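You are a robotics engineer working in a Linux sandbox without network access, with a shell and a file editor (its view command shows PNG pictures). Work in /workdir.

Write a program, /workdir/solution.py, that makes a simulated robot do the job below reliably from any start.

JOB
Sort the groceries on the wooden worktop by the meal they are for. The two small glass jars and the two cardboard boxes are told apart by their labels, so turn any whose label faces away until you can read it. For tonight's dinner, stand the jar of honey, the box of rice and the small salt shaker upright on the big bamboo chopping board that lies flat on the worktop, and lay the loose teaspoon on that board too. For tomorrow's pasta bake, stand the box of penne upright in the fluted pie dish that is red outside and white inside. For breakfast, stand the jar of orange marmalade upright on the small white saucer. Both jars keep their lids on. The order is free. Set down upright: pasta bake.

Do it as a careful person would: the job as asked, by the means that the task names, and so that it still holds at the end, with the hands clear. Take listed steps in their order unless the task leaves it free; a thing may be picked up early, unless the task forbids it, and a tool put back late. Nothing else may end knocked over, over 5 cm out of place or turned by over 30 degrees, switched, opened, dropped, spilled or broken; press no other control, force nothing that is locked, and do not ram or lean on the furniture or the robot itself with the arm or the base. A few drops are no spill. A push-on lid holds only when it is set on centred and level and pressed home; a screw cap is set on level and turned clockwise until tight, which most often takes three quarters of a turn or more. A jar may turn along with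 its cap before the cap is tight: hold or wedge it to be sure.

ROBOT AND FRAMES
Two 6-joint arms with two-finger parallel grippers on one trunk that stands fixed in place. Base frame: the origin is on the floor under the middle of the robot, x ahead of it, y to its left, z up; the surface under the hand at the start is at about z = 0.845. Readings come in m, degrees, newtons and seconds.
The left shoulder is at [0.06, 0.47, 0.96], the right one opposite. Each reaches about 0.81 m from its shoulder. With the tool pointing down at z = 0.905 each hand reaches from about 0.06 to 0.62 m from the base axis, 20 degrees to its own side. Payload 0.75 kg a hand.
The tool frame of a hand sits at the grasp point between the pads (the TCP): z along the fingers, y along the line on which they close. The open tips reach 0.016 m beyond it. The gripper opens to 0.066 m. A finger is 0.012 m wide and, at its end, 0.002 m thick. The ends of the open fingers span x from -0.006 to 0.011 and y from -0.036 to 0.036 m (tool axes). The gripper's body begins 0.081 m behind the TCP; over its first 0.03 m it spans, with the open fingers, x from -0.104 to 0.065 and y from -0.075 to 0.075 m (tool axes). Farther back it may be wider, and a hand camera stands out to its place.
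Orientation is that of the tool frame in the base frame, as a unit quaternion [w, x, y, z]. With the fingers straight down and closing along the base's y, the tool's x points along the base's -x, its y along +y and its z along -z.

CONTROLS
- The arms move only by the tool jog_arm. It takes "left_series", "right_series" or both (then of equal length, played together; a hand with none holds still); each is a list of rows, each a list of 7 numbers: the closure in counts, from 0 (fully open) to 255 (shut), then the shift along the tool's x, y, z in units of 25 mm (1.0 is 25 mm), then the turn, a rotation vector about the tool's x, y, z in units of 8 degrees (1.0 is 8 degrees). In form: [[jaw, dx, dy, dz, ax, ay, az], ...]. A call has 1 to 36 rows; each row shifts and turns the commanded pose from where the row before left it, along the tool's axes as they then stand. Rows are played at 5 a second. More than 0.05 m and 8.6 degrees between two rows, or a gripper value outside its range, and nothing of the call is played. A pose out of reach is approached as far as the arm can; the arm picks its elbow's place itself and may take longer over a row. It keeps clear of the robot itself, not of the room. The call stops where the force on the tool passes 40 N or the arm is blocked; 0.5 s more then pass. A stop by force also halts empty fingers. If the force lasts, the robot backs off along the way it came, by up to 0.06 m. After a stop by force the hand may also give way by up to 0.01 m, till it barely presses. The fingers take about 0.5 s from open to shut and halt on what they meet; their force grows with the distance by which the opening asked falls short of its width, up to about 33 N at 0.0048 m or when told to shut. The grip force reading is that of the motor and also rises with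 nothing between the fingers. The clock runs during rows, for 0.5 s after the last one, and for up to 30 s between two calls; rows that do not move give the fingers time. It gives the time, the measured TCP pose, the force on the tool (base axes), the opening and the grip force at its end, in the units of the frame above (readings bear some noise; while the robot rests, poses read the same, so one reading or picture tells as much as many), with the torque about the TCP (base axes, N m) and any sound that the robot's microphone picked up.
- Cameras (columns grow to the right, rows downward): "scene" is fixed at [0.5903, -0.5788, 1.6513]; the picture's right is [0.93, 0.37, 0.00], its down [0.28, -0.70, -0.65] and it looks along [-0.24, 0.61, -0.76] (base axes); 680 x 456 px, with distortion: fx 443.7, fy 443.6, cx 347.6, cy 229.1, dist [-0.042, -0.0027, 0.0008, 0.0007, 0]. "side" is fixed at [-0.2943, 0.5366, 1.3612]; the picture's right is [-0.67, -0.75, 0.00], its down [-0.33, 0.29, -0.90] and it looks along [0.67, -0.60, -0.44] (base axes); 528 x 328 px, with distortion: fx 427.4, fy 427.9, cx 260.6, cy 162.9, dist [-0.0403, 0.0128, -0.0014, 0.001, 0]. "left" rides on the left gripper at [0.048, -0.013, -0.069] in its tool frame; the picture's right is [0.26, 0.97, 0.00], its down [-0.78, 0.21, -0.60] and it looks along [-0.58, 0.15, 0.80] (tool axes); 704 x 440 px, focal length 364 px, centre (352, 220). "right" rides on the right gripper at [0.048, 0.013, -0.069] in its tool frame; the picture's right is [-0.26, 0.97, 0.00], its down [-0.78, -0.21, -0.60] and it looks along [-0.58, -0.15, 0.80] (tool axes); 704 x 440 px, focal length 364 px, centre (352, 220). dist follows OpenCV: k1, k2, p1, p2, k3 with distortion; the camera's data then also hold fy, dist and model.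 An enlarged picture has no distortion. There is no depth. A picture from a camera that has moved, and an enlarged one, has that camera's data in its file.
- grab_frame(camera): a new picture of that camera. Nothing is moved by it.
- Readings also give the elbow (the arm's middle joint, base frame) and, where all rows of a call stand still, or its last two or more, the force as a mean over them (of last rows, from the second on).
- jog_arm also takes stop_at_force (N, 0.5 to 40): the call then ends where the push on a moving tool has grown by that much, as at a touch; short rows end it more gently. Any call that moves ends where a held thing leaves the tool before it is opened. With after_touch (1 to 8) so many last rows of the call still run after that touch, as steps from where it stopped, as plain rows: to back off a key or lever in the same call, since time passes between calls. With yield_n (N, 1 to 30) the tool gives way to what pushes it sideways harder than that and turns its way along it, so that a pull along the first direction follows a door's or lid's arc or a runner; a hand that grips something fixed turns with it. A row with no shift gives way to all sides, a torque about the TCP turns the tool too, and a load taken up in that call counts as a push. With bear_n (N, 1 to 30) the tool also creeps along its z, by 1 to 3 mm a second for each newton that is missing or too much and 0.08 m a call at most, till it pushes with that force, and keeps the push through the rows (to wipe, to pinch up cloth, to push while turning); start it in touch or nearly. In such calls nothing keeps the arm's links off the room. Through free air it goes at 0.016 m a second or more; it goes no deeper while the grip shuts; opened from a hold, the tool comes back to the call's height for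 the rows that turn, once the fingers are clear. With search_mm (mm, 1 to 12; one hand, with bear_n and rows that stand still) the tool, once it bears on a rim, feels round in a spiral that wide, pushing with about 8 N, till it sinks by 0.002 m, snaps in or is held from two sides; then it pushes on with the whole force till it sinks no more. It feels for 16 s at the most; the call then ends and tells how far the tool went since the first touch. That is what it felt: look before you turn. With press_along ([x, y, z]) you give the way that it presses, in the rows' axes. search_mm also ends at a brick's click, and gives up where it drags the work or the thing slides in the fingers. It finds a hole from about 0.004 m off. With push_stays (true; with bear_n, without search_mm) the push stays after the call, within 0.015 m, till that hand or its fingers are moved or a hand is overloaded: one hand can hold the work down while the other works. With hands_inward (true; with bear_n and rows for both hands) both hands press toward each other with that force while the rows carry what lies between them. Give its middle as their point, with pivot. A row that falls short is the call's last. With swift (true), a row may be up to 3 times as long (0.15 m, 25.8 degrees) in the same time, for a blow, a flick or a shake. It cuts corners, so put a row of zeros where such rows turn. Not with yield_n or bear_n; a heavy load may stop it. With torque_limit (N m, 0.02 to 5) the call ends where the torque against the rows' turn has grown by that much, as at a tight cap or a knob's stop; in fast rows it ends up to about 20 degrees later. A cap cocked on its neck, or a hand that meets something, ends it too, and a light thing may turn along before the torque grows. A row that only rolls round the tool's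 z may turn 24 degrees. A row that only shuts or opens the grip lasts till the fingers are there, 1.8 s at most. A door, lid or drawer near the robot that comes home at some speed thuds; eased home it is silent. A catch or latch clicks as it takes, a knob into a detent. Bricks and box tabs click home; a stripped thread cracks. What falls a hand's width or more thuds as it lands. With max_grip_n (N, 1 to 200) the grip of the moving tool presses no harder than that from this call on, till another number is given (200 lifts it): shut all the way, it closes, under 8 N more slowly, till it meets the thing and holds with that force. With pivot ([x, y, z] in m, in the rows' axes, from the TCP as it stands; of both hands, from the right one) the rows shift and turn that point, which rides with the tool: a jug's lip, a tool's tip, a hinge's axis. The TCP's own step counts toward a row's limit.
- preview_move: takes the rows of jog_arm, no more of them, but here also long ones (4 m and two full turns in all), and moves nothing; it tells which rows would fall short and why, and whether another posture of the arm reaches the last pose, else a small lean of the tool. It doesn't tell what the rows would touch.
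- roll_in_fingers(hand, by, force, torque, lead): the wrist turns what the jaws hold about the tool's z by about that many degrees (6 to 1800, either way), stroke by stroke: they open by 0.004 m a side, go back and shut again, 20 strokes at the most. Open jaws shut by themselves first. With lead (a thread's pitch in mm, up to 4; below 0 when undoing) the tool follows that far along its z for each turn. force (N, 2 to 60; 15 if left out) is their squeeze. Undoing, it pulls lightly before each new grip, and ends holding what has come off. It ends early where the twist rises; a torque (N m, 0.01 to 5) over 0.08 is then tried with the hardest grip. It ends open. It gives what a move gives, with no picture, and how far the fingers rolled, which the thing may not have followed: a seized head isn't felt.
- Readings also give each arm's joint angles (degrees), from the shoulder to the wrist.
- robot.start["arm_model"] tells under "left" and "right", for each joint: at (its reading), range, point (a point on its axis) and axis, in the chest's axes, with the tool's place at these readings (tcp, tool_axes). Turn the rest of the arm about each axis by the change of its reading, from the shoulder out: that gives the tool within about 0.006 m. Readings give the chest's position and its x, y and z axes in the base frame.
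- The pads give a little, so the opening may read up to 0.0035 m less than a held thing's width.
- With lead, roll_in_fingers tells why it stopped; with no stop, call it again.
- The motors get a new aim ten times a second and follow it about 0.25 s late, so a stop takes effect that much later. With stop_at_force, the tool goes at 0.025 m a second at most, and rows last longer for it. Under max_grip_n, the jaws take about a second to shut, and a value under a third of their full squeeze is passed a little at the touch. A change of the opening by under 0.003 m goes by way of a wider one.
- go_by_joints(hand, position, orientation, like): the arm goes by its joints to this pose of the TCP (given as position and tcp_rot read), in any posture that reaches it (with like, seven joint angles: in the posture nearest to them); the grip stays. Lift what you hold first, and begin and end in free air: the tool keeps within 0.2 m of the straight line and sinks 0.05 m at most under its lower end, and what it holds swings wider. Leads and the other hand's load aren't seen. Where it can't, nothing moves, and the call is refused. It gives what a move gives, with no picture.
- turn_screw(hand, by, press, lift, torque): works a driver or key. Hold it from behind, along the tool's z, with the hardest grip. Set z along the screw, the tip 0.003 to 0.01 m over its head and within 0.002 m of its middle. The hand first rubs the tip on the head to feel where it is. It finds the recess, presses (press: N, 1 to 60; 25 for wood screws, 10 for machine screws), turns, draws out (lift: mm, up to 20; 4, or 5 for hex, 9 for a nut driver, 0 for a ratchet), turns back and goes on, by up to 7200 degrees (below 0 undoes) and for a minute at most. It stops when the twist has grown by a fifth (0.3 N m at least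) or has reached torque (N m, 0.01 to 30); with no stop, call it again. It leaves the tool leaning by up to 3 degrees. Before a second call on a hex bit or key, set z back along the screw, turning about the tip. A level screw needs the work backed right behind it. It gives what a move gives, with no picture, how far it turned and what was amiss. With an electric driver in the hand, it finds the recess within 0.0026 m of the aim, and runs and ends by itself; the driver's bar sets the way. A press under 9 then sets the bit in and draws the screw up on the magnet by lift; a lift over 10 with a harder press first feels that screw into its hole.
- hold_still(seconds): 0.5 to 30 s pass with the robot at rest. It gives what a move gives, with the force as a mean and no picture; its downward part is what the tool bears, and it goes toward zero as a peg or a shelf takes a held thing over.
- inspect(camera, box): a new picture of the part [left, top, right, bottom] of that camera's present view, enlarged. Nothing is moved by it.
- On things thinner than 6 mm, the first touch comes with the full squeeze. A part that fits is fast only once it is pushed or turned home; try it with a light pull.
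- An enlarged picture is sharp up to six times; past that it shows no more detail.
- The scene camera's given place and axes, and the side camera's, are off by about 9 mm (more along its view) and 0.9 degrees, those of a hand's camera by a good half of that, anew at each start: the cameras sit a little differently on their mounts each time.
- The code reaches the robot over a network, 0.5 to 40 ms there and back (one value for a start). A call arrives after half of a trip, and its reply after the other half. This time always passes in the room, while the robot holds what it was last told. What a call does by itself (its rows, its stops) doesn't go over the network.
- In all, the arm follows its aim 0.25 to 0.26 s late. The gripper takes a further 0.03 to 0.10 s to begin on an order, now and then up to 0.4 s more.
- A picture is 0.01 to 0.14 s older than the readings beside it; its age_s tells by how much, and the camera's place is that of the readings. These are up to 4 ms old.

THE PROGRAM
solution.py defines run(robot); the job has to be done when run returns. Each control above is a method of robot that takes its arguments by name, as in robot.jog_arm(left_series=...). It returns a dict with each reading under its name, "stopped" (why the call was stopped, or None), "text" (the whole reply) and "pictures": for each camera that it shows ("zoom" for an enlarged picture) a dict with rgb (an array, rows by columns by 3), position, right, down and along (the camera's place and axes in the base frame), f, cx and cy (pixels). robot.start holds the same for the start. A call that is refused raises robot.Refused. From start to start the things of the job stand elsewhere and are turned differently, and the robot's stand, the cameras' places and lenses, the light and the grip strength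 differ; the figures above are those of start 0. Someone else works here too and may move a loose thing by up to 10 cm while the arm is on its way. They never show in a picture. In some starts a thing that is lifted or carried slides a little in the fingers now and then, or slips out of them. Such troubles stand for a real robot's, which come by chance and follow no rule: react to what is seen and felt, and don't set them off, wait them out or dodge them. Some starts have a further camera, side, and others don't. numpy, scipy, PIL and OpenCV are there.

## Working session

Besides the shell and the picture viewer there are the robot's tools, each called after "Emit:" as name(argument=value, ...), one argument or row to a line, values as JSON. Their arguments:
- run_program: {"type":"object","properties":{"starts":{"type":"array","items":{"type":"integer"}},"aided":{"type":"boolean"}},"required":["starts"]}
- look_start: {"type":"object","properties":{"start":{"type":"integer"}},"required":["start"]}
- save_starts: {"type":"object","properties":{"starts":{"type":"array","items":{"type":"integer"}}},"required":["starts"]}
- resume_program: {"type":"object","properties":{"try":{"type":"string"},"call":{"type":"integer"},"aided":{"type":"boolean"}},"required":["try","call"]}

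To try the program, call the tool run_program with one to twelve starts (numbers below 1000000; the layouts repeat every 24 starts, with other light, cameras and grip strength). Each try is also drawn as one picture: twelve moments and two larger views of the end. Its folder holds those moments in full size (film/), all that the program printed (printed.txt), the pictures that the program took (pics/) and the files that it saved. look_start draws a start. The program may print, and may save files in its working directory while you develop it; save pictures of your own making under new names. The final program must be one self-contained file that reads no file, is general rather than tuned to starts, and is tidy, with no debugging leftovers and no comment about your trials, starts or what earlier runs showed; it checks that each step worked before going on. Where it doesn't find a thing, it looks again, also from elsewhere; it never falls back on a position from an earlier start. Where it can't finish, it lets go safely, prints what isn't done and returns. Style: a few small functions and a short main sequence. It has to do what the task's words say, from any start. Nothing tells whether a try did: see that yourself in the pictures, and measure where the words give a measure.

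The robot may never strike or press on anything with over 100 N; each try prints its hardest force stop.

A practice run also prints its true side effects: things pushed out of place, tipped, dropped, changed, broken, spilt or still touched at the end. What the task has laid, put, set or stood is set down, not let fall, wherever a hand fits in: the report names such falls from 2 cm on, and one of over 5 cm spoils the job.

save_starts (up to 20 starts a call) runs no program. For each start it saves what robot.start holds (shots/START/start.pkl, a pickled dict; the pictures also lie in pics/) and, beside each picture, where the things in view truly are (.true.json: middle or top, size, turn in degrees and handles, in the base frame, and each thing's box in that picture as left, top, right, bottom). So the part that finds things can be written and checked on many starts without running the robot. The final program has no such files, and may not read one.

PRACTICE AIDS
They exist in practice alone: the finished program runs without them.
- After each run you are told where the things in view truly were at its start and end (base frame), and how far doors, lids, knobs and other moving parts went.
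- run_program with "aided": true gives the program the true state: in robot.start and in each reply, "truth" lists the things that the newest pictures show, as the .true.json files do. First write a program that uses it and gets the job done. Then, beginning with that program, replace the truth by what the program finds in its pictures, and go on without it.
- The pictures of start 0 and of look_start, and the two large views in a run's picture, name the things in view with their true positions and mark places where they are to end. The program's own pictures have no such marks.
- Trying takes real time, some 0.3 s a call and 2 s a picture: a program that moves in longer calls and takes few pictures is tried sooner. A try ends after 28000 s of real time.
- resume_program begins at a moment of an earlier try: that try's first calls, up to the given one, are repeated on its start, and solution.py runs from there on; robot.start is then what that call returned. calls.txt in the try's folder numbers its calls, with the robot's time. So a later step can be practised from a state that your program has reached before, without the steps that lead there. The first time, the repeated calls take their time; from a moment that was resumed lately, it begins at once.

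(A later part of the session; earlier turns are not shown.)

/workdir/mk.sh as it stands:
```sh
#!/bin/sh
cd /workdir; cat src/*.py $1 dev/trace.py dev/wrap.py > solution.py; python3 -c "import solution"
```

Emit:
run_program(
  starts=[24,25,26,27,28,29,30,31],
  aided=true,
)

```text
start 24: the program ran to its end; ended at 422 s after 323 calls; force stops 0; side effects: none; picture: runs/017_start24/film.png
truly, at the start (base frame, m): honey jar middle [0.346, 0.219, 0.893], turned -96.0 degrees; bamboo chopping board middle [0.59, 0.22, 0.854], turned -90.0 degrees; fragrant rice box middle [0.336, 0.334, 0.93], turned -77.0 degrees; salt shaker middle [0.341, 0.06, 0.889], turned -16.0 degrees; teaspoon middle [0.239, 0.139, 0.852], turned -67.0 degrees; pasta box middle [0.433, -0.104, 0.94], turned 93.0 degrees; pie dish middle [0.622, -0.107, 0.867], turned 179.0 degrees; orange marmalade jar middle [0.293, -0.242, 0.896], turned 141.0 degrees; saucer middle [0.272, -0.069, 0.855], turned -7.0 degrees; lid middle [0.346, 0.219, 0.937], turned -96.0 degrees; lid middle [0.293, -0.242, 0.944], turned 141.0 degrees; egg middle [0.3, 0.61, 0.866], turned -90.0 degrees; sponge middle [0.52, -0.32, 0.861]
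truly, at the end (base frame, m): honey jar middle [0.546, 0.28, 0.911], turned -80.0 degrees; bamboo chopping board middle [0.59, 0.22, 0.854], turned -90.0 degrees; fragrant rice box middle [0.648, 0.211, 0.948], turned -45.0 degrees; salt shaker middle [0.549, 0.157, 0.907], turned -1.0 degrees; teaspoon middle [0.466, 0.195, 0.87], turned 91.0 degrees; pasta box middle [0.62, -0.109, 0.947], turned 60.0 degrees; pie dish middle [0.622, -0.107, 0.867], turned 179.0 degrees; orange marmalade jar middle [0.273, -0.067, 0.903], turned -120.0 degrees; saucer middle [0.272, -0.069, 0.855], turned -7.0 degrees; spray bottle trigger middle [0.516, -0.457, 1.07], turned to -0.0 degrees (shut 0.0, open 20.0)
truly, parts that move: spray bottle trigger turns from 0 (shut) to 20 (open) degrees: -0 at the start, -0 to -0 on the way, -0 at the end; kitchen scale tare button slides from 0 (shut) to 2 (open) mm: -0 at the start, -0 to -0 on the way, -0 at the end; top drawer slides from 0 (shut) to 475 (open) mm: 0 at the start, 0 to 0 on the way, 0 at the end; left double base unit door turns from 0 (shut) to 108 (open) degrees: 0 at the start, 0 to 0 on the way, 0 at the end
All sorted.
real s 524 cpu 71

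start 25: the program ran to its end; ended at 424 s after 318 calls; force stops 0; side effects: none; picture: runs/017_start25/film.png
truly, at the start (base frame, m): honey jar middle [0.343, 0.193, 0.893], turned 170.0 degrees; bamboo chopping board middle [0.59, 0.22, 0.854], turned -90.0 degrees; fragrant rice box middle [0.389, 0.41, 0.93], turned -145.0 degrees; salt shaker middle [0.422, 0.065, 0.889], turned 4.0 degrees; teaspoon middle [0.258, 0.261, 0.852], turned 81.0 degrees; pasta box middle [0.42, -0.11, 0.94], turned -90.0 degrees; pie dish middle [0.636, -0.073, 0.867], turned -175.0 degrees; orange marmalade jar middle [0.256, -0.16, 0.896], turned -78.0 degrees; saucer middle [0.3, 0.0, 0.855], turned -90.0 degrees; lid middle [0.256, -0.16, 0.944], turned -78.0 degrees; lid middle [0.343, 0.193, 0.937], turned 170.0 degrees; sponge middle [0.52, -0.32, 0.861]
truly, at the end (base frame, m): honey jar middle [0.545, 0.278, 0.911], turned -45.0 degrees; bamboo chopping board middle [0.59, 0.22, 0.854], turned -90.0 degrees; fragrant rice box middle [0.655, 0.219, 0.948], turned 179.0 degrees; salt shaker middle [0.505, 0.155, 0.907], turned 4.0 degrees; teaspoon middle [0.448, 0.197, 0.87], turned 90.0 degrees; pasta box middle [0.635, -0.072, 0.947], turned -135.0 degrees; pie dish middle [0.636, -0.073, 0.867], turned -175.0 degrees; orange marmalade jar middle [0.3, 0.001, 0.903], turned -77.0 degrees; saucer middle [0.3, 0.0, 0.855], turned -90.0 degrees; spray bottle trigger middle [0.515, -0.458, 1.07], turned to -0.0 degrees (shut 0.0, open 20.0)
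truly, parts that move: spray bottle trigger turns from 0 (shut) to 20 (open) degrees: -0 at the start, -0 to -0 on the way, -0 at the end; top drawer slides from 0 (shut) to 475 (open) mm: 0 at the start, 0 to 0 on the way, 0 at the end; kitchen scale tare button slides from 0 (shut) to 2 (open) mm: -0 at the start, -0 to -0 on the way, -0 at the end; left double base unit door turns from 0 (shut) to 108 (open) degrees: 0 at the start, 0 to 0 on the way, 0 at the end
All sorted.
real s 513 cpu 69

start 26: the program ran to its end; ended at 427 s after 318 calls; force stops 0; side effects: none; picture: runs/017_start26/film.png
truly, at the start (base frame, m): honey jar middle [0.33, 0.2, 0.893], turned 15.0 degrees; bamboo chopping board middle [0.59, 0.22, 0.854], turned -90.0 degrees; fragrant rice box middle [0.323, 0.305, 0.93], turned 16.0 degrees; salt shaker middle [0.39, 0.0, 0.889], turned -100.0 degrees; teaspoon middle [0.246, 0.18, 0.852], turned -101.0 degrees; pasta box middle [0.426, -0.155, 0.94], turned 97.0 degrees; pie dish middle [0.61, -0.11, 0.867], turned -90.0 degrees; orange marmalade jar middle [0.268, -0.247, 0.896], turned -83.0 degrees; saucer middle [0.266, 0.015, 0.855], turned -4.0 degrees; lid middle [0.33, 0.2, 0.937], turned 15.0 degrees; lid middle [0.268, -0.247, 0.944], turned -83.0 degrees; sponge middle [0.52, -0.32, 0.861]; egg middle [0.3, 0.61, 0.866], turned -90.0 degrees
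truly, at the end (base frame, m): honey jar middle [0.551, 0.277, 0.911], turned -63.0 degrees; bamboo chopping board middle [0.59, 0.22, 0.854], turned -90.0 degrees; fragrant rice box middle [0.653, 0.217, 0.948], turned -15.0 degrees; salt shaker middle [0.546, 0.171, 0.907], turned 20.0 degrees; teaspoon middle [0.47, 0.191, 0.87], turned -89.0 degrees; pasta box middle [0.609, -0.107, 0.947], turned 46.0 degrees; pie dish middle [0.61, -0.11, 0.867], turned -90.0 degrees; orange marmalade jar middle [0.267, 0.016, 0.903], turned -82.0 degrees; saucer middle [0.266, 0.015, 0.855], turned -4.0 degrees; spray bottle trigger middle [0.515, -0.458, 1.07], turned to -0.0 degrees (shut 0.0, open 20.0)
truly, parts that move: spray bottle trigger turns from 0 (shut) to 20 (open) degrees: -0 at the start, -0 to -0 on the way, -0 at the end; top drawer slides from 0 (shut) to 475 (open) mm: 0 at the start, 0 to 0 on the way, 0 at the end; kitchen scale tare button slides from 0 (shut) to 2 (open) mm: -0 at the start, -0 to -0 on the way, -0 at the end; left double base unit door turns from 0 (shut) to 108 (open) degrees: 0 at the start, 0 to 0 on the way, 0 at the end
All sorted.
real s 527 cpu 66

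start 27: the program ran to its end; ended at 443 s after 332 calls; force stops 0; side effects: none; picture: runs/017_start27/film.png
truly, at the start (base frame, m): honey jar middle [0.36, 0.2, 0.893], turned -90.0 degrees; bamboo chopping board middle [0.59, 0.22, 0.854], turned -90.0 degrees; fragrant rice box middle [0.309, 0.375, 0.93], turned 48.0 degrees; salt shaker middle [0.356, 0.125, 0.889], turned 66.0 degrees; teaspoon middle [0.236, 0.174, 0.852], turned 87.0 degrees; pasta box middle [0.432, -0.017, 0.94], turned -106.0 degrees; pie dish middle [0.64, -0.11, 0.867], turned -180.0 degrees; orange marmalade jar middle [0.266, -0.167, 0.896], turned -16.0 degrees; saucer middle [0.3, 0.0, 0.855], turned -90.0 degrees; lid middle [0.36, 0.2, 0.937], turned -90.0 degrees; spray bottle trigger middle [0.516, -0.457, 1.07], turned to -0.0 degrees (shut 0.0, open 20.0); spray bottle middle [0.55, -0.47, 0.98], turned -20.0 degrees; egg middle [0.3, 0.61, 0.866], turned -90.0 degrees; lid middle [0.266, -0.167, 0.944], turned -16.0 degrees; sponge middle [0.52, -0.32, 0.861]
truly, at the end (base frame, m): honey jar middle [0.547, 0.276, 0.911], turned -60.0 degrees; bamboo chopping board middle [0.59, 0.22, 0.854], turned -90.0 degrees; fragrant rice box middle [0.649, 0.217, 0.948], turned 0.0 degrees; salt shaker middle [0.525, 0.155, 0.907], turned 67.0 degrees; teaspoon middle [0.447, 0.192, 0.87], turned 91.0 degrees; pasta box middle [0.643, -0.112, 0.947], turned -120.0 degrees; pie dish middle [0.64, -0.11, 0.867], turned -180.0 degrees; orange marmalade jar middle [0.301, 0.004, 0.903], turned -104.0 degrees; saucer middle [0.3, 0.0, 0.855], turned -90.0 degrees; spray bottle trigger middle [0.516, -0.457, 1.07], turned to -0.0 degrees (shut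 0.0, open 20.0)
truly, parts that move: spray bottle trigger turns from 0 (shut) to 20 (open) degrees: -0 at the start, -0 to -0 on the way, -0 at the end; kitchen scale tare button slides from 0 (shut) to 2 (open) mm: -0 at the start, -0 to -0 on the way, -0 at the end; top drawer slides from 0 (shut) to 475 (open) mm: 0 at the start, 0 to 0 on the way, 0 at the end; left double base unit door turns from 0 (shut) to 108 (open) degrees: 0 at the start, 0 to 0 on the way, 0 at the end
All sorted.
real s 546 cpu 76

start 28: the program ran to its end; ended at 469 s after 362 calls; force stops 0; side effects: none; picture: runs/017_start28/film.png
truly, at the start (base frame, m): honey jar middle [0.357, 0.111, 0.893], turned 0.0 degrees; bamboo chopping board middle [0.59, 0.17, 0.854], turned -90.0 degrees; fragrant rice box middle [0.312, 0.311, 0.93], turned 59.0 degrees; salt shaker middle [0.447, -0.033, 0.889], turned -180.0 degrees; teaspoon middle [0.253, 0.115, 0.852], turned 101.0 degrees; pasta box middle [0.42, -0.16, 0.94], turned -90.0 degrees; pie dish middle [0.61, -0.16, 0.867], turned -90.0 degrees; orange marmalade jar middle [0.285, -0.281, 0.896], turned 8.0 degrees; saucer middle [0.3, -0.05, 0.855], turned -90.0 degrees; lid middle [0.357, 0.111, 0.937], turned 0.0 degrees; lid middle [0.285, -0.281, 0.944], turned 8.0 degrees; sponge middle [0.52, -0.37, 0.861]
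truly, at the end (base frame, m): honey jar middle [0.544, 0.235, 0.911], turned -79.0 degrees; bamboo chopping board middle [0.59, 0.17, 0.854], turned -90.0 degrees; fragrant rice box middle [0.651, 0.168, 0.948], turned -16.0 degrees; salt shaker middle [0.508, 0.104, 0.907], turned -179.0 degrees; teaspoon middle [0.449, 0.146, 0.87], turned 89.0 degrees; pasta box middle [0.612, -0.157, 0.947], turned -135.0 degrees; pie dish middle [0.61, -0.16, 0.867], turned -90.0 degrees; orange marmalade jar middle [0.299, -0.048, 0.903], turned -110.0 degrees; saucer middle [0.3, -0.05, 0.855], turned -90.0 degrees; spray bottle trigger middle [0.515, -0.508, 1.07], turned to -0.0 degrees (shut 0.0, open 20.0)
truly, parts that move: spray bottle trigger turns from 0 (shut) to 20 (open) degrees: -0 at the start, -0 to -0 on the way, -0 at the end; kitchen scale tare button slides from 0 (shut) to 2 (open) mm: -0 at the start, -0 to -0 on the way, -0 at the end; top drawer slides from 0 (shut) to 475 (open) mm: 0 at the start, 0 to 0 on the way, 0 at the end; left double base unit door turns from 0 (shut) to 108 (open) degrees: 0 at the start, 0 to 0 on the way, 0 at the end
All sorted.
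real s 580 cpu 75

start 29: the program ran to its end; ended at 418 s after 318 calls; force stops 0; side effects: none; picture: runs/017_start29/film.png
truly, at the start (base frame, m): honey jar middle [0.312, 0.236, 0.893], turned 2.0 degrees; bamboo chopping board middle [0.59, 0.17, 0.854], turned -90.0 degrees; fragrant rice box middle [0.307, 0.375, 0.93], turned 109.0 degrees; salt shaker middle [0.351, 0.067, 0.889], turned 180.0 degrees; teaspoon middle [0.295, 0.11, 0.852], turned -90.0 degrees; pasta box middle [0.419, -0.058, 0.94], turned 87.0 degrees; pie dish middle [0.609, -0.099, 0.867], turned 4.0 degrees; orange marmalade jar middle [0.276, -0.208, 0.896], turned -158.0 degrees; saucer middle [0.3, -0.05, 0.855], turned -90.0 degrees; lid middle [0.312, 0.236, 0.937], turned 2.0 degrees; lid middle [0.276, -0.208, 0.944], turned -159.0 degrees; egg middle [0.3, 0.56, 0.866], turned -90.0 degrees; sponge middle [0.52, -0.37, 0.861]
truly, at the end (base frame, m): honey jar middle [0.544, 0.228, 0.911], turned -49.0 degrees; bamboo chopping board middle [0.59, 0.17, 0.854], turned -90.0 degrees; fragrant rice box middle [0.652, 0.167, 0.948], turned 135.0 degrees; salt shaker middle [0.466, 0.205, 0.907], turned 179.0 degrees; teaspoon middle [0.51, 0.126, 0.87], turned 1.0 degrees; pasta box middle [0.612, -0.101, 0.947], turned 45.0 degrees; pie dish middle [0.609, -0.099, 0.867], turned 4.0 degrees; orange marmalade jar middle [0.299, -0.049, 0.903], turned -157.0 degrees; saucer middle [0.3, -0.05, 0.855], turned -90.0 degrees; spray bottle trigger middle [0.516, -0.507, 1.07], turned to -0.0 degrees (shut 0.0, open 20.0)
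truly, parts that move: spray bottle trigger turns from 0 (shut) to 20 (open) degrees: -0 at the start, -0 to -0 on the way, -0 at the end; left double base unit door turns from 0 (shut) to 108 (open) degrees: 0 at the start, 0 to 0 on the way, 0 at the end
All sorted.
real s 518 cpu 70

start 30: the program ran to its end; ended at 393 s after 307 calls; force stops 0; side effects: none; picture: runs/017_start30/film.png
truly, at the start (base frame, m): honey jar middle [0.438, 0.147, 0.893], turned -29.0 degrees; bamboo chopping board middle [0.69, 0.17, 0.854], turned -90.0 degrees; fragrant rice box middle [0.411, 0.312, 0.93], turned 62.0 degrees; salt shaker middle [0.519, -0.001, 0.889], turned -2.0 degrees; teaspoon middle [0.36, 0.13, 0.852], turned -90.0 degrees; pasta box middle [0.52, -0.16, 0.94], turned -90.0 degrees; pie dish middle [0.691, -0.122, 0.867], turned 1.0 degrees; orange marmalade jar middle [0.386, -0.269, 0.896], turned 46.0 degrees; saucer middle [0.4, -0.05, 0.855], turned -90.0 degrees; lid middle [0.438, 0.147, 0.937], turned -29.0 degrees; lid middle [0.386, -0.269, 0.944], turned 46.0 degrees; egg middle [0.4, 0.56, 0.866], turned -90.0 degrees
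truly, at the end (base frame, m): honey jar middle [0.608, 0.231, 0.911], turned -27.0 degrees; bamboo chopping board middle [0.69, 0.17, 0.854], turned -90.0 degrees; fragrant rice box middle [0.711, 0.188, 0.948], turned -15.0 degrees; salt shaker middle [0.548, 0.164, 0.907], turned 13.0 degrees; teaspoon middle [0.604, 0.105, 0.87], turned 0.0 degrees; pasta box middle [0.691, -0.118, 0.947], turned -135.0 degrees; pie dish middle [0.691, -0.122, 0.867], turned 1.0 degrees; orange marmalade jar middle [0.398, -0.049, 0.903], turned -114.0 degrees; saucer middle [0.4, -0.05, 0.855], turned -90.0 degrees; spray bottle trigger middle [0.616, -0.507, 1.07], turned to -0.0 degrees (shut 0.0, open 20.0)
truly, parts that move: spray bottle trigger turns from 0 (shut) to 20 (open) degrees: -0 at the start, -0 to -0 on the way, -0 at the end; top drawer slides from 0 (shut) to 475 (open) mm: 0 at the start, 0 to 0 on the way, 0 at the end; left double base unit door turns from 0 (shut) to 108 (open) degrees: 0 at the start, 0 to 0 on the way, 0 at the end
All sorted.
real s 486 cpu 59

start 31: the program ran to its end; ended at 482 s after 363 calls; force stops 0; side effects: none; picture: runs/017_start31/film.png
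truly, at the start (base frame, m): honey jar middle [0.349, 0.131, 0.893], turned 17.0 degrees; bamboo chopping board middle [0.59, 0.17, 0.854], turned -90.0 degrees; fragrant rice box middle [0.355, 0.351, 0.93], turned 156.0 degrees; salt shaker middle [0.248, 0.107, 0.889], turned 115.0 degrees; teaspoon middle [0.293, 0.261, 0.852], turned -9.0 degrees; pasta box middle [0.42, -0.16, 0.94], turned -90.0 degrees; pie dish middle [0.631, -0.113, 0.867], turned 180.0 degrees; orange marmalade jar middle [0.283, -0.23, 0.896], turned 158.0 degrees; saucer middle [0.294, -0.021, 0.855], turned -83.0 degrees; lid middle [0.349, 0.131, 0.937], turned 17.0 degrees; lid middle [0.283, -0.23, 0.944], turned 158.0 degrees; egg middle [0.3, 0.56, 0.866], turned -90.0 degrees
truly, at the end (base frame, m): honey jar middle [0.545, 0.228, 0.911], turned -69.0 degrees; bamboo chopping board middle [0.59, 0.17, 0.854], turned -90.0 degrees; fragrant rice box middle [0.648, 0.168, 0.948], turned 134.0 degrees; salt shaker middle [0.528, 0.105, 0.907], turned 115.0 degrees; teaspoon middle [0.448, 0.145, 0.87], turned -91.0 degrees; pasta box middle [0.633, -0.112, 0.947], turned -121.0 degrees; pie dish middle [0.631, -0.113, 0.867], turned 180.0 degrees; orange marmalade jar middle [0.293, -0.02, 0.903], turned -111.0 degrees; saucer middle [0.294, -0.021, 0.855], turned -83.0 degrees; spray bottle trigger middle [0.516, -0.507, 1.07], turned to -0.0 degrees (shut 0.0, open 20.0)
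truly, parts that move: spray bottle trigger turns from 0 (shut) to 20 (open) degrees: -0 at the start, -0 to -0 on the way, -0 at the end; kitchen scale tare button slides from 0 (shut) to 2 (open) mm: -0 at the start, -0 to -0 on the way, -0 at the end; top drawer slides from 0 (shut) to 475 (open) mm: 0 at the start, 0 to 0 on the way, 0 at the end; left double base unit door turns from 0 (shut) to 108 (open) degrees: 0 at the start, 0 to 0 on the way, 0 at the end
All sorted.
real s 579 cpu 77
```

```bash
cd /workdir && cat > dev/sum.py <<'EOF'
"""short digest of runs: setbacks, stops, disturbed, big sunk, missing, low likeness"""
import sys,re
for run in sys.argv[1:]:
    o=[]; lo=1
    for l in open(run+'/trace.txt'):
        l=re.sub(' +',' ',l.strip())
        if 'SETBACK' in l or 'DISTURBED' in l or 'STOP' in l or 'HALT' in l: o.append(l[:130])
        elif 'SUNK' in l and int(l.split('SUNK ')[1].split()[0])>5: o.append(l)
        elif ('TRACK' in l or 'FIND' in l) and not l.endswith('[]') and 'TRACK 18' not in l: o.append(' '.join(l.split()[:4])+l.split('MISSING')[1])
        elif 'calm' in l: lo=min([lo]+[float(x) for x in re.findall(r'\d\.\d\d',l)])
    print('==',run,'lowest calm',lo,*o,sep='\n  ' if o else ' ')
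EOF
python3 dev/sum.py runs/017_* | tr '\n' ' ' | sed 's/==/\n/g; s/  */ /g'; echo; grep "fit" runs/01[67]_*/trace.txt | python3 -c "
import sys,re
for l in sys.stdin:
    s=[float(x) for x in l.split('shift [')[1].split(']')[0].split()]
    if max(abs(s[0]),abs(s[1]))>6: print(l.strip()[:120])"
```

```text
 runs/017_start24 lowest calm 0.83 
 runs/017_start25 lowest calm 0.84 
 runs/017_start26 lowest calm 0.86 [300 p71] SUNK 6 [1, [0.892, 0.981]] 0.903 
 runs/017_start27 lowest calm 0.83 
 runs/017_start28 lowest calm 0.71 
 runs/017_start29 lowest calm 0.73 
 runs/017_start30 lowest calm 0.84 [256 p64] SUNK 6 [2, [0.875, 0.892]] 0.881 
 runs/017_start31 lowest calm 0.89 [339 p80] SUNK 13 [1, [0.901, 0.99]] 0.903 
runs/016_start17/trace.txt:[70 p21]   fit penne 0.28 e(-1,3) shift [1.2 7.4 8.7] -1.3 errs [ 0.52 -0.47  0.73 -2.38 -0.6
runs/016_start17/trace.txt:[75 p23]   fit penne 0.35 e(4,-1) shift [6.4 4.5 1.7] -0.3 errs [ 0.37 -0.43  0.82 -2.54 -0.3
runs/016_start17/trace.txt:[108 p30]   fit rice 0.25 e(11,-12) shift [13.8 -8.5 10.9] 0.0 errs [-0.37 -0.46  0.62  2.27 
runs/016_start17/trace.txt:[213 p52]   fit teasp 0.58 e(1,-15) shift [ 1.3 -7.  -4.6] 1.2 errs [-0.31 -0.41  0.29  2.72 
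runs/016_start18/trace.txt:[69 p21]   fit penne 0.32 e(4,0) shift [-1.8 -7.5  6.2] -0.4 errs [ 0.2   0.24 -0.34  2.13 -3
runs/016_start18/trace.txt:[74 p23]   fit penne 0.37 e(3,3) shift [-2.1 -8.6  1.3] -0.4 errs [ 0.19  0.28 -0.28  1.94 -3
runs/016_start18/trace.txt:[104 p28]   fit rice 0.29 e(18,10) shift [16.4  0.2  3.6] 0.2 errs [ 0.48  0.44 -0.11 -4.51 -
runs/016_start18/trace.txt:[109 p30]   fit rice 0.41 e(-17,12) shift [-21.2   0.4  -2.8] 0.8 errs [ 0.48  0.44 -0.11 -4.
runs/016_start19/trace.txt:[347 p84]   fit salt 0.20 e(4,-7) shift [  4.8  -6.1 -14.8] 0.0 errs [-1.21 -0.09  0.15  3.47
runs/016_start20/trace.txt:[108 p30]   fit rice 0.32 e(-11,7) shift [-6.5  0.  -4.7] 0.8 errs [-0.15 -0.2   0.45 -0.84  
runs/016_start20/trace.txt:[290 p68]   fit salt 0.19 e(7,-4) shift [  7.5  -8.7 -17.8] 0.0 errs [-0.2  -0.33  0.53 -0.78
runs/016_start20/trace.txt:[295 p70]   fit salt 0.12 e(9,-2) shift [ 11.3  -5.1 -15.2] 0.0 errs [-0.2  -0.33  0.53 -0.78
runs/016_start21/trace.txt:[69 p21]   fit penne 0.36 e(-7,-8) shift [-0.2 -8.4  8.8] -2.3 errs [ 0.11  0.01  0.2  -0.24 
runs/016_start21/trace.txt:[74 p23]   fit penne 0.28 e(-18,-12) shift [-10.6  -9.7   4.7] 0.0 errs [ 0.12  0.14  0.18 -0
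runs/016_start21/trace.txt:[107 p30]   fit rice 0.31 e(-20,7) shift [-15.1   3.1   8.5] -0.2 errs [ 0.93  0.13  0.07 -2.
runs/016_start21/trace.txt:[214 p51]   fit teasp 0.38 e(5,-7) shift [ 9.5 -8.4 -4.7] 6.3 errs [ 1.    0.23 -0.09 -2.04  
runs/016_start21/trace.txt:[219 p53]   fit teasp 0.45 e(1,7) shift [ 5.3  6.7 -8.5] 5.8 errs [ 1.    0.23 -0.09 -2.04  0
runs/016_start22/trace.txt:[77 p24]   fit penne 0.22 e(-3,-19) shift [ -1.5 -19.2  -2.1] 0.9 errs [ 0.18  0.21 -0.25 -0.
runs/016_start22/trace.txt:[82 p26]   fit penne 0.20 e(3,11) shift [ 8.6 12.1  4. ] -0.8 errs [ 0.05  0.21 -0.3   0.06  
runs/016_start22/trace.txt:[116 p33]   fit rice 0.39 e(14,-2) shift [18.6 -4.3  4.9] 0.0 errs [-0.08  0.27  0.13 -0.4   
runs/016_start23/trace.txt:[72 p22]   fit penne 0.36 e(2,7) shift [ 3.   8.1 -2.2] 0.1 errs [-0.12  0.1   0.   -0.22  1.
runs/016_start23/trace.txt:[77 p24]   fit penne 0.25 e(-8,-12) shift [-5.9 -7.8  5.7] -1.2 errs [-0.14  0.08 -0.04 -0.03
runs/016_start23/trace.txt:[109 p31]   fit rice 0.34 e(-9,3) shift [-7.4  6.6  5.1] 0.6 errs [-0.3  -0.26  0.2   1.64 -1
runs/016_start6/trace.txt:[72 p22]   fit penne 0.42 e(-4,-12) shift [ -0.3 -13.   11.5] -1.9 errs [ 0.75 -0.14  0.28 -1.
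runs/016_start6/trace.txt:[107 p29]   fit rice 0.16 e(-9,-6) shift [-3.9 -7.4  1.7] 4.0 errs [-0.25  0.21 -0.1  -0.26  1
runs/016_start6/trace.txt:[264 p63]   fit teasp 0.39 e(-4,-7) shift [-0.5 -7.7 -3.1] -2.4 errs [-0.15  0.17 -0.15 -0.07 
runs/016_start6/trace.txt:[304 p70]   fit salt 0.18 e(1,-7) shift [ 3.  -8.8 -6.1] 0.0 errs [-0.16  0.12 -0.15 -0.34  1.
runs/016_start6/trace.txt:[309 p72]   fit salt 0.16 e(1,-6) shift [ 5.3 -6.9 -4.7] 0.0 errs [-0.16  0.12 -0.15 -0.34  1.
runs/017_start24/trace.txt:[74 p23]   fit penne 0.25 e(8,17) shift [11.3 12.6  3.4] -0.4 errs [-0.04 -0.22  0.5   0.61 -
runs/017_start24/trace.txt:[104 p28]   fit rice 0.31 e(2,-12) shift [  3.2 -11.8   0.4] 0.2 errs [-0.93 -0.12  0.3   2.4
runs/017_start24/trace.txt:[109 p30]   fit rice 0.38 e(7,-7) shift [ 12.5 -12.7   1.7] 0.4 errs [-0.95 -0.11  0.29  2.53
runs/017_start24/trace.txt:[265 p64]   fit teasp 0.32 e(-0,10) shift [-1.4 12.5 -6. ] -1.1 errs [-0.8  -0.    0.14  2.25
runs/017_start25/trace.txt:[77 p24]   fit penne 0.32 e(-11,11) shift [-14.6   5.8  12.6] -0.3 errs [ 0.41  0.05  0.26  0
runs/017_start25/trace.txt:[108 p31]   fit rice 0.32 e(-21,7) shift [-21.2   1.    2.3] 0.2 errs [ 0.05  0.27  0.14 -1.9
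runs/017_start26/trace.txt:[72 p22]   fit penne 0.29 e(-4,-20) shift [  3.2 -19.   -5.3] 0.6 errs [-0.69 -0.5   0.68  1.
runs/017_start26/trace.txt:[77 p24]   fit penne 0.29 e(-20,-21) shift [-11.4 -15.7   2. ] 0.2 errs [-0.75 -0.46  0.73  1
runs/017_start26/trace.txt:[103 p29]   fit rice 0.34 e(11,5) shift [13.1  3.6  3.6] 0.2 errs [ 0.3  -0.25  0.46 -0.27  0
runs/017_start27/trace.txt:[69 p21]   fit penne 0.39 e(-8,-14) shift [-2.8 -8.1  2.3] 0.4 errs [-1.01 -0.06  0.35  1.67 
runs/017_start27/trace.txt:[74 p23]   fit penne 0.23 e(5,10) shift [11.4 13.7 -1.5] -2.5 errs [-1.01 -0.09  0.37  1.33  
runs/017_start27/trace.txt:[110 p31]   fit rice 0.33 e(-17,-1) shift [-13.7  -1.1   4.1] -1.0 errs [ 0.96  0.39  0.33 -2
runs/017_start28/trace.txt:[72 p22]   fit penne 0.23 e(6,15) shift [ 0.4 15.  -1.6] -0.4 errs [ 1.8   0.3  -0.04 -4.11 -
runs/017_start28/trace.txt:[77 p24]   fit penne 0.33 e(-2,-7) shift [-7.  -6.8  4.1] -0.2 errs [ 1.81  0.32 -0.21 -4.37 
runs/017_start28/trace.txt:[102 p29]   fit rice 0.47 e(-3,-9) shift [-4.1 -6.9  1.5] -0.4 errs [-1.85  0.17  0.06  3.41 
runs/017_start28/trace.txt:[301 p73]   fit teasp 0.41 e(6,-13) shift [ 3.5 -9.4  0.7] 1.8 errs [-1.8   0.08  0.07  3.44 
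runs/017_start28/trace.txt:[306 p75]   fit teasp 0.51 e(3,-9) shift [-1.5 -8.8  1.1] 1.8 errs [-1.74  0.03 -0.07  3.46 -
runs/017_start29/trace.txt:[69 p21]   fit penne 0.27 e(3,17) shift [ 3.  18.4 -0.9] -0.3 errs [-1.19 -0.15  0.55  2.65 -
runs/017_start29/trace.txt:[74 p23]   fit penne 0.28 e(-20,-23) shift [-19.1 -19.8   1.9] -0.9 errs [-1.16 -0.11  0.52  
runs/017_start29/trace.txt:[105 p29]   fit rice 0.40 e(-0,10) shift [-5.7 11.3 -0.7] -0.2 errs [-0.35  0.3   0.52  2.08 
runs/017_start29/trace.txt:[110 p31]   fit rice 0.35 e(-10,8) shift [-9.7 11.4 -0.7] -0.1 errs [-0.35  0.3   0.52  2.08 
runs/017_start29/trace.txt:[259 p62]   fit teasp 0.34 e(7,11) shift [ 5.  12.8  4.4] -0.3 errs [-0.42  0.15  0.22  1.84 
runs/017_start30/trace.txt:[69 p21]   fit penne 0.49 e(-7,-14) shift [ -4.2 -16.    8.1] -0.3 errs [ 0.79 -0.26  0.36 -1
runs/017_start30/trace.txt:[74 p23]   fit penne 0.23 e(12,15) shift [15.6 14.1 -2.6] -1.0 errs [ 0.7  -0.2   0.44 -1.16 
runs/017_start30/trace.txt:[104 p30]   fit rice 0.40 e(-19,8) shift [-10.9   0.4   1.3] -0.6 errs [-0.21  0.15 -0.12 -0.
runs/017_start30/trace.txt:[251 p62]   fit teasp 0.46 e(-3,10) shift [-0.2 10.4 -2. ] 1.2 errs [-0.14  0.16 -0.25 -0.21 
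runs/017_start30/trace.txt:[256 p64]   fit teasp 0.53 e(6,3) shift [ 7.7 -0.2 -8.5] 1.2 errs [-0.14  0.16 -0.25 -0.21  1
runs/017_start31/trace.txt:[105 p29]   fit rice 0.40 e(-15,12) shift [-10.8   5.2   6.2] 1.0 errs [ 0.26  0.07  0.44 -2.
runs/017_start31/trace.txt:[303 p73]   fit teasp 0.46 e(-8,7) shift [-7.6  2.3 -4.5] 2.3 errs [ 0.22  0.07  0.46 -2.93 -
runs/017_start31/trace.txt:[308 p75]   fit teasp 0.45 e(2,18) shift [ 0.8 11.4 -1.1] 1.6 errs [ 0.22  0.07  0.46 -2.93 -
```

```bash
cd /workdir && ls runs | tail -3 && ./mk.sh && grep -c chrome solution.py && rm -rf bak/src_017 && cp -r src bak/src_017
```

```text
017_start29
017_start30
017_start31
2
```

Emit:
run_program(
  starts=[32,33,34,35,36,37,38,39],
  aided=true,
)

```text
start 32: the program ran to its end; ended at 1274 s after 896 calls; force stops 0; side effects: salt shaker tipped; picture: runs/018_start32/film.png
truly, at the start (base frame, m): honey jar middle [0.407, 0.166, 0.893], turned -86.0 degrees; bamboo chopping board middle [0.64, 0.22, 0.854], turned -90.0 degrees; fragrant rice box middle [0.408, 0.351, 0.93], turned -83.0 degrees; salt shaker middle [0.322, 0.045, 0.889], turned -85.0 degrees; teaspoon middle [0.322, 0.231, 0.852], turned -102.0 degrees; pasta box middle [0.47, -0.11, 0.94], turned -90.0 degrees; pie dish middle [0.644, -0.072, 0.867], turned 177.0 degrees; orange marmalade jar middle [0.322, -0.257, 0.896], turned 86.0 degrees; saucer middle [0.325, -0.094, 0.855], turned -101.0 degrees; lid middle [0.407, 0.166, 0.937], turned -86.0 degrees; lid middle [0.322, -0.257, 0.944], turned 86.0 degrees; sponge middle [0.57, -0.32, 0.861]
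truly, at the end (base frame, m): honey jar middle [0.593, 0.273, 0.911], turned -86.0 degrees; bamboo chopping board middle [0.64, 0.22, 0.854], turned -90.0 degrees; fragrant rice box middle [0.699, 0.217, 0.948], turned -30.0 degrees; salt shaker middle [0.403, 0.015, 0.864], turned 166.0 degrees; teaspoon middle [0.518, 0.195, 0.87], turned -92.0 degrees; pasta box middle [0.47, -0.11, 0.94], turned -90.0 degrees; pie dish middle [0.644, -0.072, 0.867], turned 177.0 degrees; orange marmalade jar middle [0.319, -0.104, 0.903], turned -115.0 degrees; saucer middle [0.325, -0.095, 0.855], turned -101.0 degrees; spray bottle trigger middle [0.565, -0.458, 1.07], turned to -0.0 degrees (shut 0.0, open 20.0)
truly, parts that move: spray bottle trigger turns from 0 (shut) to 20 (open) degrees: -0 at the start, -0 to -0 on the way, -0 at the end; top drawer slides from 0 (shut) to 475 (open) mm: 0 at the start, 0 to 0 on the way, 0 at the end; left double base unit door turns from 0 (shut) to 108 (open) degrees: 0 at the start, 0 to 0 on the way, 0 at the end
penne: it is not where it was seen
penne: it is not where it was seen
penne: it is not where it was seen
penne: it is not where it was seen
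penne: it is not where it was seen
penne: it is not where it was seen
penne: it is not where it was seen
penne: it is not where it was seen
marmalade: it is not where it was seen
teaspoon: it is not where it was seen
honey: it is not where it was seen
salt: it slipped out of the fingers
Not done: penne on the pie dish, salt on the board
real s 1238 cpu 237

start 33: the program ran to its end; ended at 410 s after 324 calls; force stops 0; side effects: none; picture: runs/018_start33/film.png
truly, at the start (base frame, m): honey jar middle [0.358, 0.087, 0.893], turned -173.0 degrees; bamboo chopping board middle [0.59, 0.12, 0.854], turned -90.0 degrees; fragrant rice box middle [0.35, 0.266, 0.93], turned -77.0 degrees; salt shaker middle [0.416, -0.086, 0.889], turned 70.0 degrees; teaspoon middle [0.26, 0.193, 0.852], turned -100.0 degrees; pasta box middle [0.42, -0.21, 0.94], turned -90.0 degrees; pie dish middle [0.61, -0.21, 0.867], turned -90.0 degrees; orange marmalade jar middle [0.319, -0.291, 0.896], turned -175.0 degrees; saucer middle [0.289, -0.106, 0.855], turned -94.0 degrees; lid middle [0.358, 0.087, 0.937], turned -173.0 degrees; lid middle [0.319, -0.291, 0.944], turned -175.0 degrees
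truly, at the end (base frame, m): honey jar middle [0.546, 0.177, 0.911], turned -83.0 degrees; bamboo chopping board middle [0.59, 0.12, 0.854], turned -90.0 degrees; fragrant rice box middle [0.652, 0.12, 0.948], turned -45.0 degrees; salt shaker middle [0.506, 0.059, 0.907], turned 40.0 degrees; teaspoon middle [0.448, 0.098, 0.87], turned -89.0 degrees; pasta box middle [0.61, -0.206, 0.947], turned -135.0 degrees; pie dish middle [0.61, -0.21, 0.867], turned -90.0 degrees; orange marmalade jar middle [0.287, -0.106, 0.903], turned -161.0 degrees; saucer middle [0.289, -0.106, 0.855], turned -94.0 degrees; spray bottle trigger middle [0.515, -0.558, 1.07], turned to -0.0 degrees (shut 0.0, open 20.0)
truly, parts that move: spray bottle trigger turns from 0 (shut) to 20 (open) degrees: -0 at the start, -0 to -0 on the way, -0 at the end; top drawer slides from 0 (shut) to 475 (open) mm: 0 at the start, 0 to 0 on the way, 0 at the end; kitchen scale tare button slides from 0 (shut) to 2 (open) mm: -0 at the start, -0 to -0 on the way, -0 at the end; left double base unit door turns from 0 (shut) to 108 (open) degrees: 0 at the start, 0 to 0 on the way, 0 at the end
All sorted.
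real s 457 cpu 68

start 34: the program ran to its end; ended at 447 s after 345 calls; force stops 2, the hardest at 42 N; side effects: none; picture: runs/018_start34/film.png
truly, at the start (base frame, m): honey jar middle [0.36, 0.1, 0.893], turned -90.0 degrees; bamboo chopping board middle [0.59, 0.12, 0.854], turned -90.0 degrees; fragrant rice box middle [0.307, 0.332, 0.93], turned -107.0 degrees; salt shaker middle [0.437, -0.045, 0.889], turned 2.0 degrees; teaspoon middle [0.254, 0.161, 0.852], turned -53.0 degrees; pasta box middle [0.432, -0.192, 0.94], turned -95.0 degrees; pie dish middle [0.714, -0.219, 0.867], turned -88.0 degrees; orange marmalade jar middle [0.282, -0.281, 0.896], turned 115.0 degrees; saucer middle [0.291, -0.039, 0.855], turned -175.0 degrees; lid middle [0.36, 0.1, 0.937], turned -90.0 degrees; lid middle [0.282, -0.281, 0.944], turned 115.0 degrees
truly, at the end (base frame, m): honey jar middle [0.547, 0.178, 0.911], turned -91.0 degrees; bamboo chopping board middle [0.59, 0.12, 0.854], turned -90.0 degrees; fragrant rice box middle [0.652, 0.117, 0.948], turned 165.0 degrees; salt shaker middle [0.503, 0.058, 0.907], turned -16.0 degrees; teaspoon middle [0.449, 0.092, 0.87], turned -90.0 degrees; pasta box middle [0.717, -0.213, 0.947], turned -134.0 degrees; pie dish middle [0.714, -0.219, 0.867], turned -88.0 degrees; orange marmalade jar middle [0.291, -0.042, 0.903], turned -120.0 degrees; saucer middle [0.291, -0.039, 0.855], turned -175.0 degrees; spray bottle trigger middle [0.515, -0.558, 1.07], turned to -0.0 degrees (shut 0.0, open 20.0)
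truly, parts that move: spray bottle trigger turns from 0 (shut) to 20 (open) degrees: -0 at the start, -0 to -0 on the way, -0 at the end; kitchen scale tare button slides from 0 (shut) to 2 (open) mm: -0 at the start, -0 to -0 on the way, -0 at the end; top drawer slides from 0 (shut) to 475 (open) mm: 0 at the start, 0 to 0 on the way, 0 at the end; left double base unit door turns from 0 (shut) to 108 (open) degrees: 0 at the start, 0 to 0 on the way, 0 at the end
All sorted.
real s 500 cpu 74

start 35: the program ran to its end; ended at 445 s after 329 calls; force stops 0; side effects: none; picture: runs/018_start35/film.png
truly, at the start (base frame, m): honey jar middle [0.354, 0.072, 0.893], turned -81.0 degrees; bamboo chopping board middle [0.59, 0.07, 0.854], turned -90.0 degrees; fragrant rice box middle [0.359, 0.254, 0.93], turned 147.0 degrees; salt shaker middle [0.317, -0.032, 0.889], turned -113.0 degrees; teaspoon middle [0.235, 0.01, 0.852], turned 100.0 degrees; pasta box middle [0.42, -0.26, 0.94], turned -90.0 degrees; pie dish middle [0.621, -0.229, 0.867], turned -4.0 degrees; orange marmalade jar middle [0.273, -0.298, 0.896], turned 16.0 degrees; saucer middle [0.3, -0.15, 0.855], turned -90.0 degrees; lid middle [0.354, 0.072, 0.937], turned -81.0 degrees; lid middle [0.273, -0.298, 0.944], turned 16.0 degrees; egg middle [0.3, 0.46, 0.866], turned -90.0 degrees
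truly, at the end (base frame, m): honey jar middle [0.525, 0.128, 0.911], turned -66.0 degrees; bamboo chopping board middle [0.59, 0.07, 0.854], turned -90.0 degrees; fragrant rice box middle [0.63, 0.089, 0.948], turned 163.0 degrees; salt shaker middle [0.469, 0.087, 0.907], turned -68.0 degrees; teaspoon middle [0.511, 0.028, 0.87], turned 179.0 degrees; pasta box middle [0.626, -0.225, 0.947], turned -135.0 degrees; pie dish middle [0.621, -0.229, 0.867], turned -5.0 degrees; orange marmalade jar middle [0.302, -0.148, 0.903], turned -122.0 degrees; saucer middle [0.3, -0.15, 0.855], turned -90.0 degrees; spray bottle trigger middle [0.516, -0.607, 1.07], turned to -0.0 degrees (shut 0.0, open 20.0)
truly, parts that move: spray bottle trigger turns from 0 (shut) to 20 (open) degrees: -0 at the start, -0 to -0 on the way, -0 at the end; kitchen scale tare button slides from 0 (shut) to 2 (open) mm: -0 at the start, -0 to -0 on the way, -0 at the end; top drawer slides from 0 (shut) to 475 (open) mm: 0 at the start, 0 to 0 on the way, 0 at the end; left double base unit door turns from 0 (shut) to 108 (open) degrees: 0 at the start, 0 to 0 on the way, 0 at the end
All sorted.
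real s 510 cpu 72

start 36: the program ran to its end; ended at 427 s after 321 calls; force stops 0; side effects: none; picture: runs/018_start36/film.png
truly, at the start (base frame, m): honey jar middle [0.36, 0.15, 0.893], turned -90.0 degrees; bamboo chopping board middle [0.59, 0.17, 0.854], turned -90.0 degrees; fragrant rice box middle [0.333, 0.332, 0.93], turned -12.0 degrees; salt shaker middle [0.479, 0.01, 0.889], turned -109.0 degrees; teaspoon middle [0.253, 0.198, 0.852], turned 53.0 degrees; pasta box middle [0.418, -0.129, 0.94], turned 83.0 degrees; pie dish middle [0.636, -0.166, 0.867], turned 91.0 degrees; orange marmalade jar middle [0.264, -0.202, 0.896], turned 171.0 degrees; saucer middle [0.295, -0.061, 0.855], turned 0.0 degrees; lid middle [0.36, 0.15, 0.937], turned -90.0 degrees; lid middle [0.264, -0.202, 0.944], turned 171.0 degrees; egg middle [0.3, 0.56, 0.866], turned -90.0 degrees
truly, at the end (base frame, m): honey jar middle [0.545, 0.232, 0.911], turned -90.0 degrees; bamboo chopping board middle [0.59, 0.17, 0.854], turned -90.0 degrees; fragrant rice box middle [0.652, 0.171, 0.948], turned -15.0 degrees; salt shaker middle [0.527, 0.106, 0.907], turned -94.0 degrees; teaspoon middle [0.448, 0.147, 0.87], turned 90.0 degrees; pasta box middle [0.638, -0.166, 0.947], turned 44.0 degrees; pie dish middle [0.636, -0.166, 0.867], turned 91.0 degrees; orange marmalade jar middle [0.293, -0.06, 0.903], turned -122.0 degrees; saucer middle [0.295, -0.061, 0.855], turned 0.0 degrees; spray bottle trigger middle [0.516, -0.507, 1.07], turned to -0.0 degrees (shut 0.0, open 20.0)
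truly, parts that move: spray bottle trigger turns from 0 (shut) to 20 (open) degrees: -0 at the start, -0 to -0 on the way, -0 at the end; kitchen scale tare button slides from 0 (shut) to 2 (open) mm: -0 at the start, -0 to -0 on the way, -0 at the end; top drawer slides from 0 (shut) to 475 (open) mm: 0 at the start, 0 to 0 on the way, 0 at the end; left double base unit door turns from 0 (shut) to 108 (open) degrees: 0 at the start, 0 to 0 on the way, 0 at the end
All sorted.
real s 503 cpu 73

start 37: the program ran to its end; ended at 438 s after 323 calls; force stops 0; side effects: none; picture: runs/018_start37/film.png
truly, at the start (base frame, m): honey jar middle [0.349, 0.192, 0.893], turned -83.0 degrees; bamboo chopping board middle [0.59, 0.22, 0.854], turned -90.0 degrees; fragrant rice box middle [0.339, 0.371, 0.93], turned -82.0 degrees; salt shaker middle [0.422, 0.041, 0.889], turned 156.0 degrees; teaspoon middle [0.235, 0.27, 0.852], turned 91.0 degrees; pasta box middle [0.42, -0.11, 0.94], turned -90.0 degrees; pie dish middle [0.61, -0.11, 0.867], turned -90.0 degrees; orange marmalade jar middle [0.296, -0.212, 0.896], turned -121.0 degrees; saucer middle [0.275, 0.001, 0.855], turned 84.0 degrees; lid middle [0.349, 0.192, 0.937], turned -83.0 degrees; lid middle [0.296, -0.212, 0.944], turned -121.0 degrees; sponge middle [0.52, -0.32, 0.861]; egg middle [0.3, 0.61, 0.866], turned -90.0 degrees
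truly, at the end (base frame, m): honey jar middle [0.546, 0.28, 0.911], turned -79.0 degrees; bamboo chopping board middle [0.59, 0.22, 0.854], turned -90.0 degrees; fragrant rice box middle [0.65, 0.217, 0.948], turned -44.0 degrees; salt shaker middle [0.527, 0.154, 0.907], turned 171.0 degrees; teaspoon middle [0.448, 0.195, 0.87], turned 90.0 degrees; pasta box middle [0.61, -0.105, 0.947], turned -135.0 degrees; pie dish middle [0.61, -0.11, 0.867], turned -90.0 degrees; orange marmalade jar middle [0.275, 0.002, 0.903], turned -105.0 degrees; saucer middle [0.275, 0.001, 0.855], turned 83.0 degrees; spray bottle trigger middle [0.516, -0.457, 1.07], turned to -0.0 degrees (shut 0.0, open 20.0)
truly, parts that move: spray bottle trigger turns from 0 (shut) to 20 (open) degrees: -0 at the start, -0 to -0 on the way, -0 at the end; kitchen scale tare button slides from 0 (shut) to 2 (open) mm: -0 at the start, -0 to -0 on the way, -0 at the end; top drawer slides from 0 (shut) to 475 (open) mm: 0 at the start, 0 to 0 on the way, 0 at the end; left double base unit door turns from 0 (shut) to 108 (open) degrees: 0 at the start, 0 to 0 on the way, 0 at the end
honey: it slipped out of the fingers
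All sorted.
real s 482 cpu 76

start 38: the program ran to its end; ended at 432 s after 316 calls; force stops 0; side effects: none; picture: runs/018_start38/film.png
truly, at the start (base frame, m): honey jar middle [0.331, 0.168, 0.893], turned 179.0 degrees; bamboo chopping board middle [0.59, 0.17, 0.854], turned -90.0 degrees; fragrant rice box middle [0.34, 0.301, 0.93], turned 0.0 degrees; salt shaker middle [0.373, 0.078, 0.889], turned -99.0 degrees; teaspoon middle [0.26, 0.13, 0.852], turned -90.0 degrees; pasta box middle [0.437, -0.175, 0.94], turned 91.0 degrees; pie dish middle [0.619, -0.11, 0.867], turned -85.0 degrees; orange marmalade jar middle [0.261, -0.299, 0.896], turned -96.0 degrees; saucer middle [0.3, -0.05, 0.855], turned -90.0 degrees; lid middle [0.331, 0.168, 0.937], turned 179.0 degrees; lid middle [0.261, -0.299, 0.944], turned -96.0 degrees; egg middle [0.3, 0.56, 0.866], turned -90.0 degrees; sponge middle [0.52, -0.37, 0.861]
truly, at the end (base frame, m): honey jar middle [0.548, 0.23, 0.911], turned -71.0 degrees; bamboo chopping board middle [0.59, 0.17, 0.854], turned -90.0 degrees; fragrant rice box middle [0.655, 0.172, 0.948], turned -16.0 degrees; salt shaker middle [0.544, 0.105, 0.907], turned -84.0 degrees; teaspoon middle [0.468, 0.143, 0.87], turned -91.0 degrees; pasta box middle [0.621, -0.109, 0.947], turned 59.0 degrees; pie dish middle [0.619, -0.11, 0.867], turned -85.0 degrees; orange marmalade jar middle [0.301, -0.049, 0.903], turned -96.0 degrees; saucer middle [0.3, -0.05, 0.855], turned -90.0 degrees; spray bottle trigger middle [0.516, -0.507, 1.07], turned to -0.0 degrees (shut 0.0, open 20.0)
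truly, parts that move: spray bottle trigger turns from 0 (shut) to 20 (open) degrees: -0 at the start, -0 to -0 on the way, -0 at the end; top drawer slides from 0 (shut) to 475 (open) mm: 0 at the start, 0 to 0 on the way, 0 at the end; left double base unit door turns from 0 (shut) to 108 (open) degrees: 0 at the start, 0 to 0 on the way, 0 at the end
All sorted.
real s 476 cpu 72

start 39: the program ran to its end; ended at 431 s after 339 calls; force stops 0; side effects: none; picture: runs/018_start39/film.png
truly, at the start (base frame, m): honey jar middle [0.41, 0.15, 0.893], turned -90.0 degrees; bamboo chopping board middle [0.64, 0.17, 0.854], turned -90.0 degrees; fragrant rice box middle [0.415, 0.339, 0.93], turned -97.0 degrees; salt shaker middle [0.407, 0.069, 0.889], turned 127.0 degrees; teaspoon middle [0.284, 0.167, 0.852], turned -78.0 degrees; pasta box middle [0.47, -0.16, 0.94], turned -90.0 degrees; pie dish middle [0.647, -0.104, 0.867], turned 177.0 degrees; orange marmalade jar middle [0.35, -0.264, 0.896], turned 102.0 degrees; saucer middle [0.35, -0.05, 0.855], turned -90.0 degrees; lid middle [0.35, -0.264, 0.944], turned 102.0 degrees; lid middle [0.41, 0.15, 0.937], turned -90.0 degrees
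truly, at the end (base frame, m): honey jar middle [0.595, 0.227, 0.911], turned -88.0 degrees; bamboo chopping board middle [0.64, 0.17, 0.854], turned -90.0 degrees; fragrant rice box middle [0.701, 0.169, 0.948], turned -44.0 degrees; salt shaker middle [0.578, 0.102, 0.907], turned 127.0 degrees; teaspoon middle [0.5, 0.135, 0.87], turned -90.0 degrees; pasta box middle [0.643, -0.099, 0.947], turned -120.0 degrees; pie dish middle [0.647, -0.104, 0.867], turned 177.0 degrees; orange marmalade jar middle [0.347, -0.052, 0.903], turned -118.0 degrees; saucer middle [0.35, -0.05, 0.855], turned -90.0 degrees; spray bottle trigger middle [0.565, -0.508, 1.07], turned to -0.0 degrees (shut 0.0, open 20.0)
truly, parts that move: spray bottle trigger turns from 0 (shut) to 20 (open) degrees: -0 at the start, -0 to -0 on the way, -0 at the end; kitchen scale tare button slides from 0 (shut) to 2 (open) mm: -0 at the start, -0 to -0 on the way, -0 at the end; top drawer slides from 0 (shut) to 475 (open) mm: 0 at the start, 0 to 0 on the way, 0 at the end; left double base unit door turns from 0 (shut) to 108 (open) degrees: 0 at the start, 0 to 0 on the way, 0 at the end
All sorted.
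real s 477 cpu 64
```

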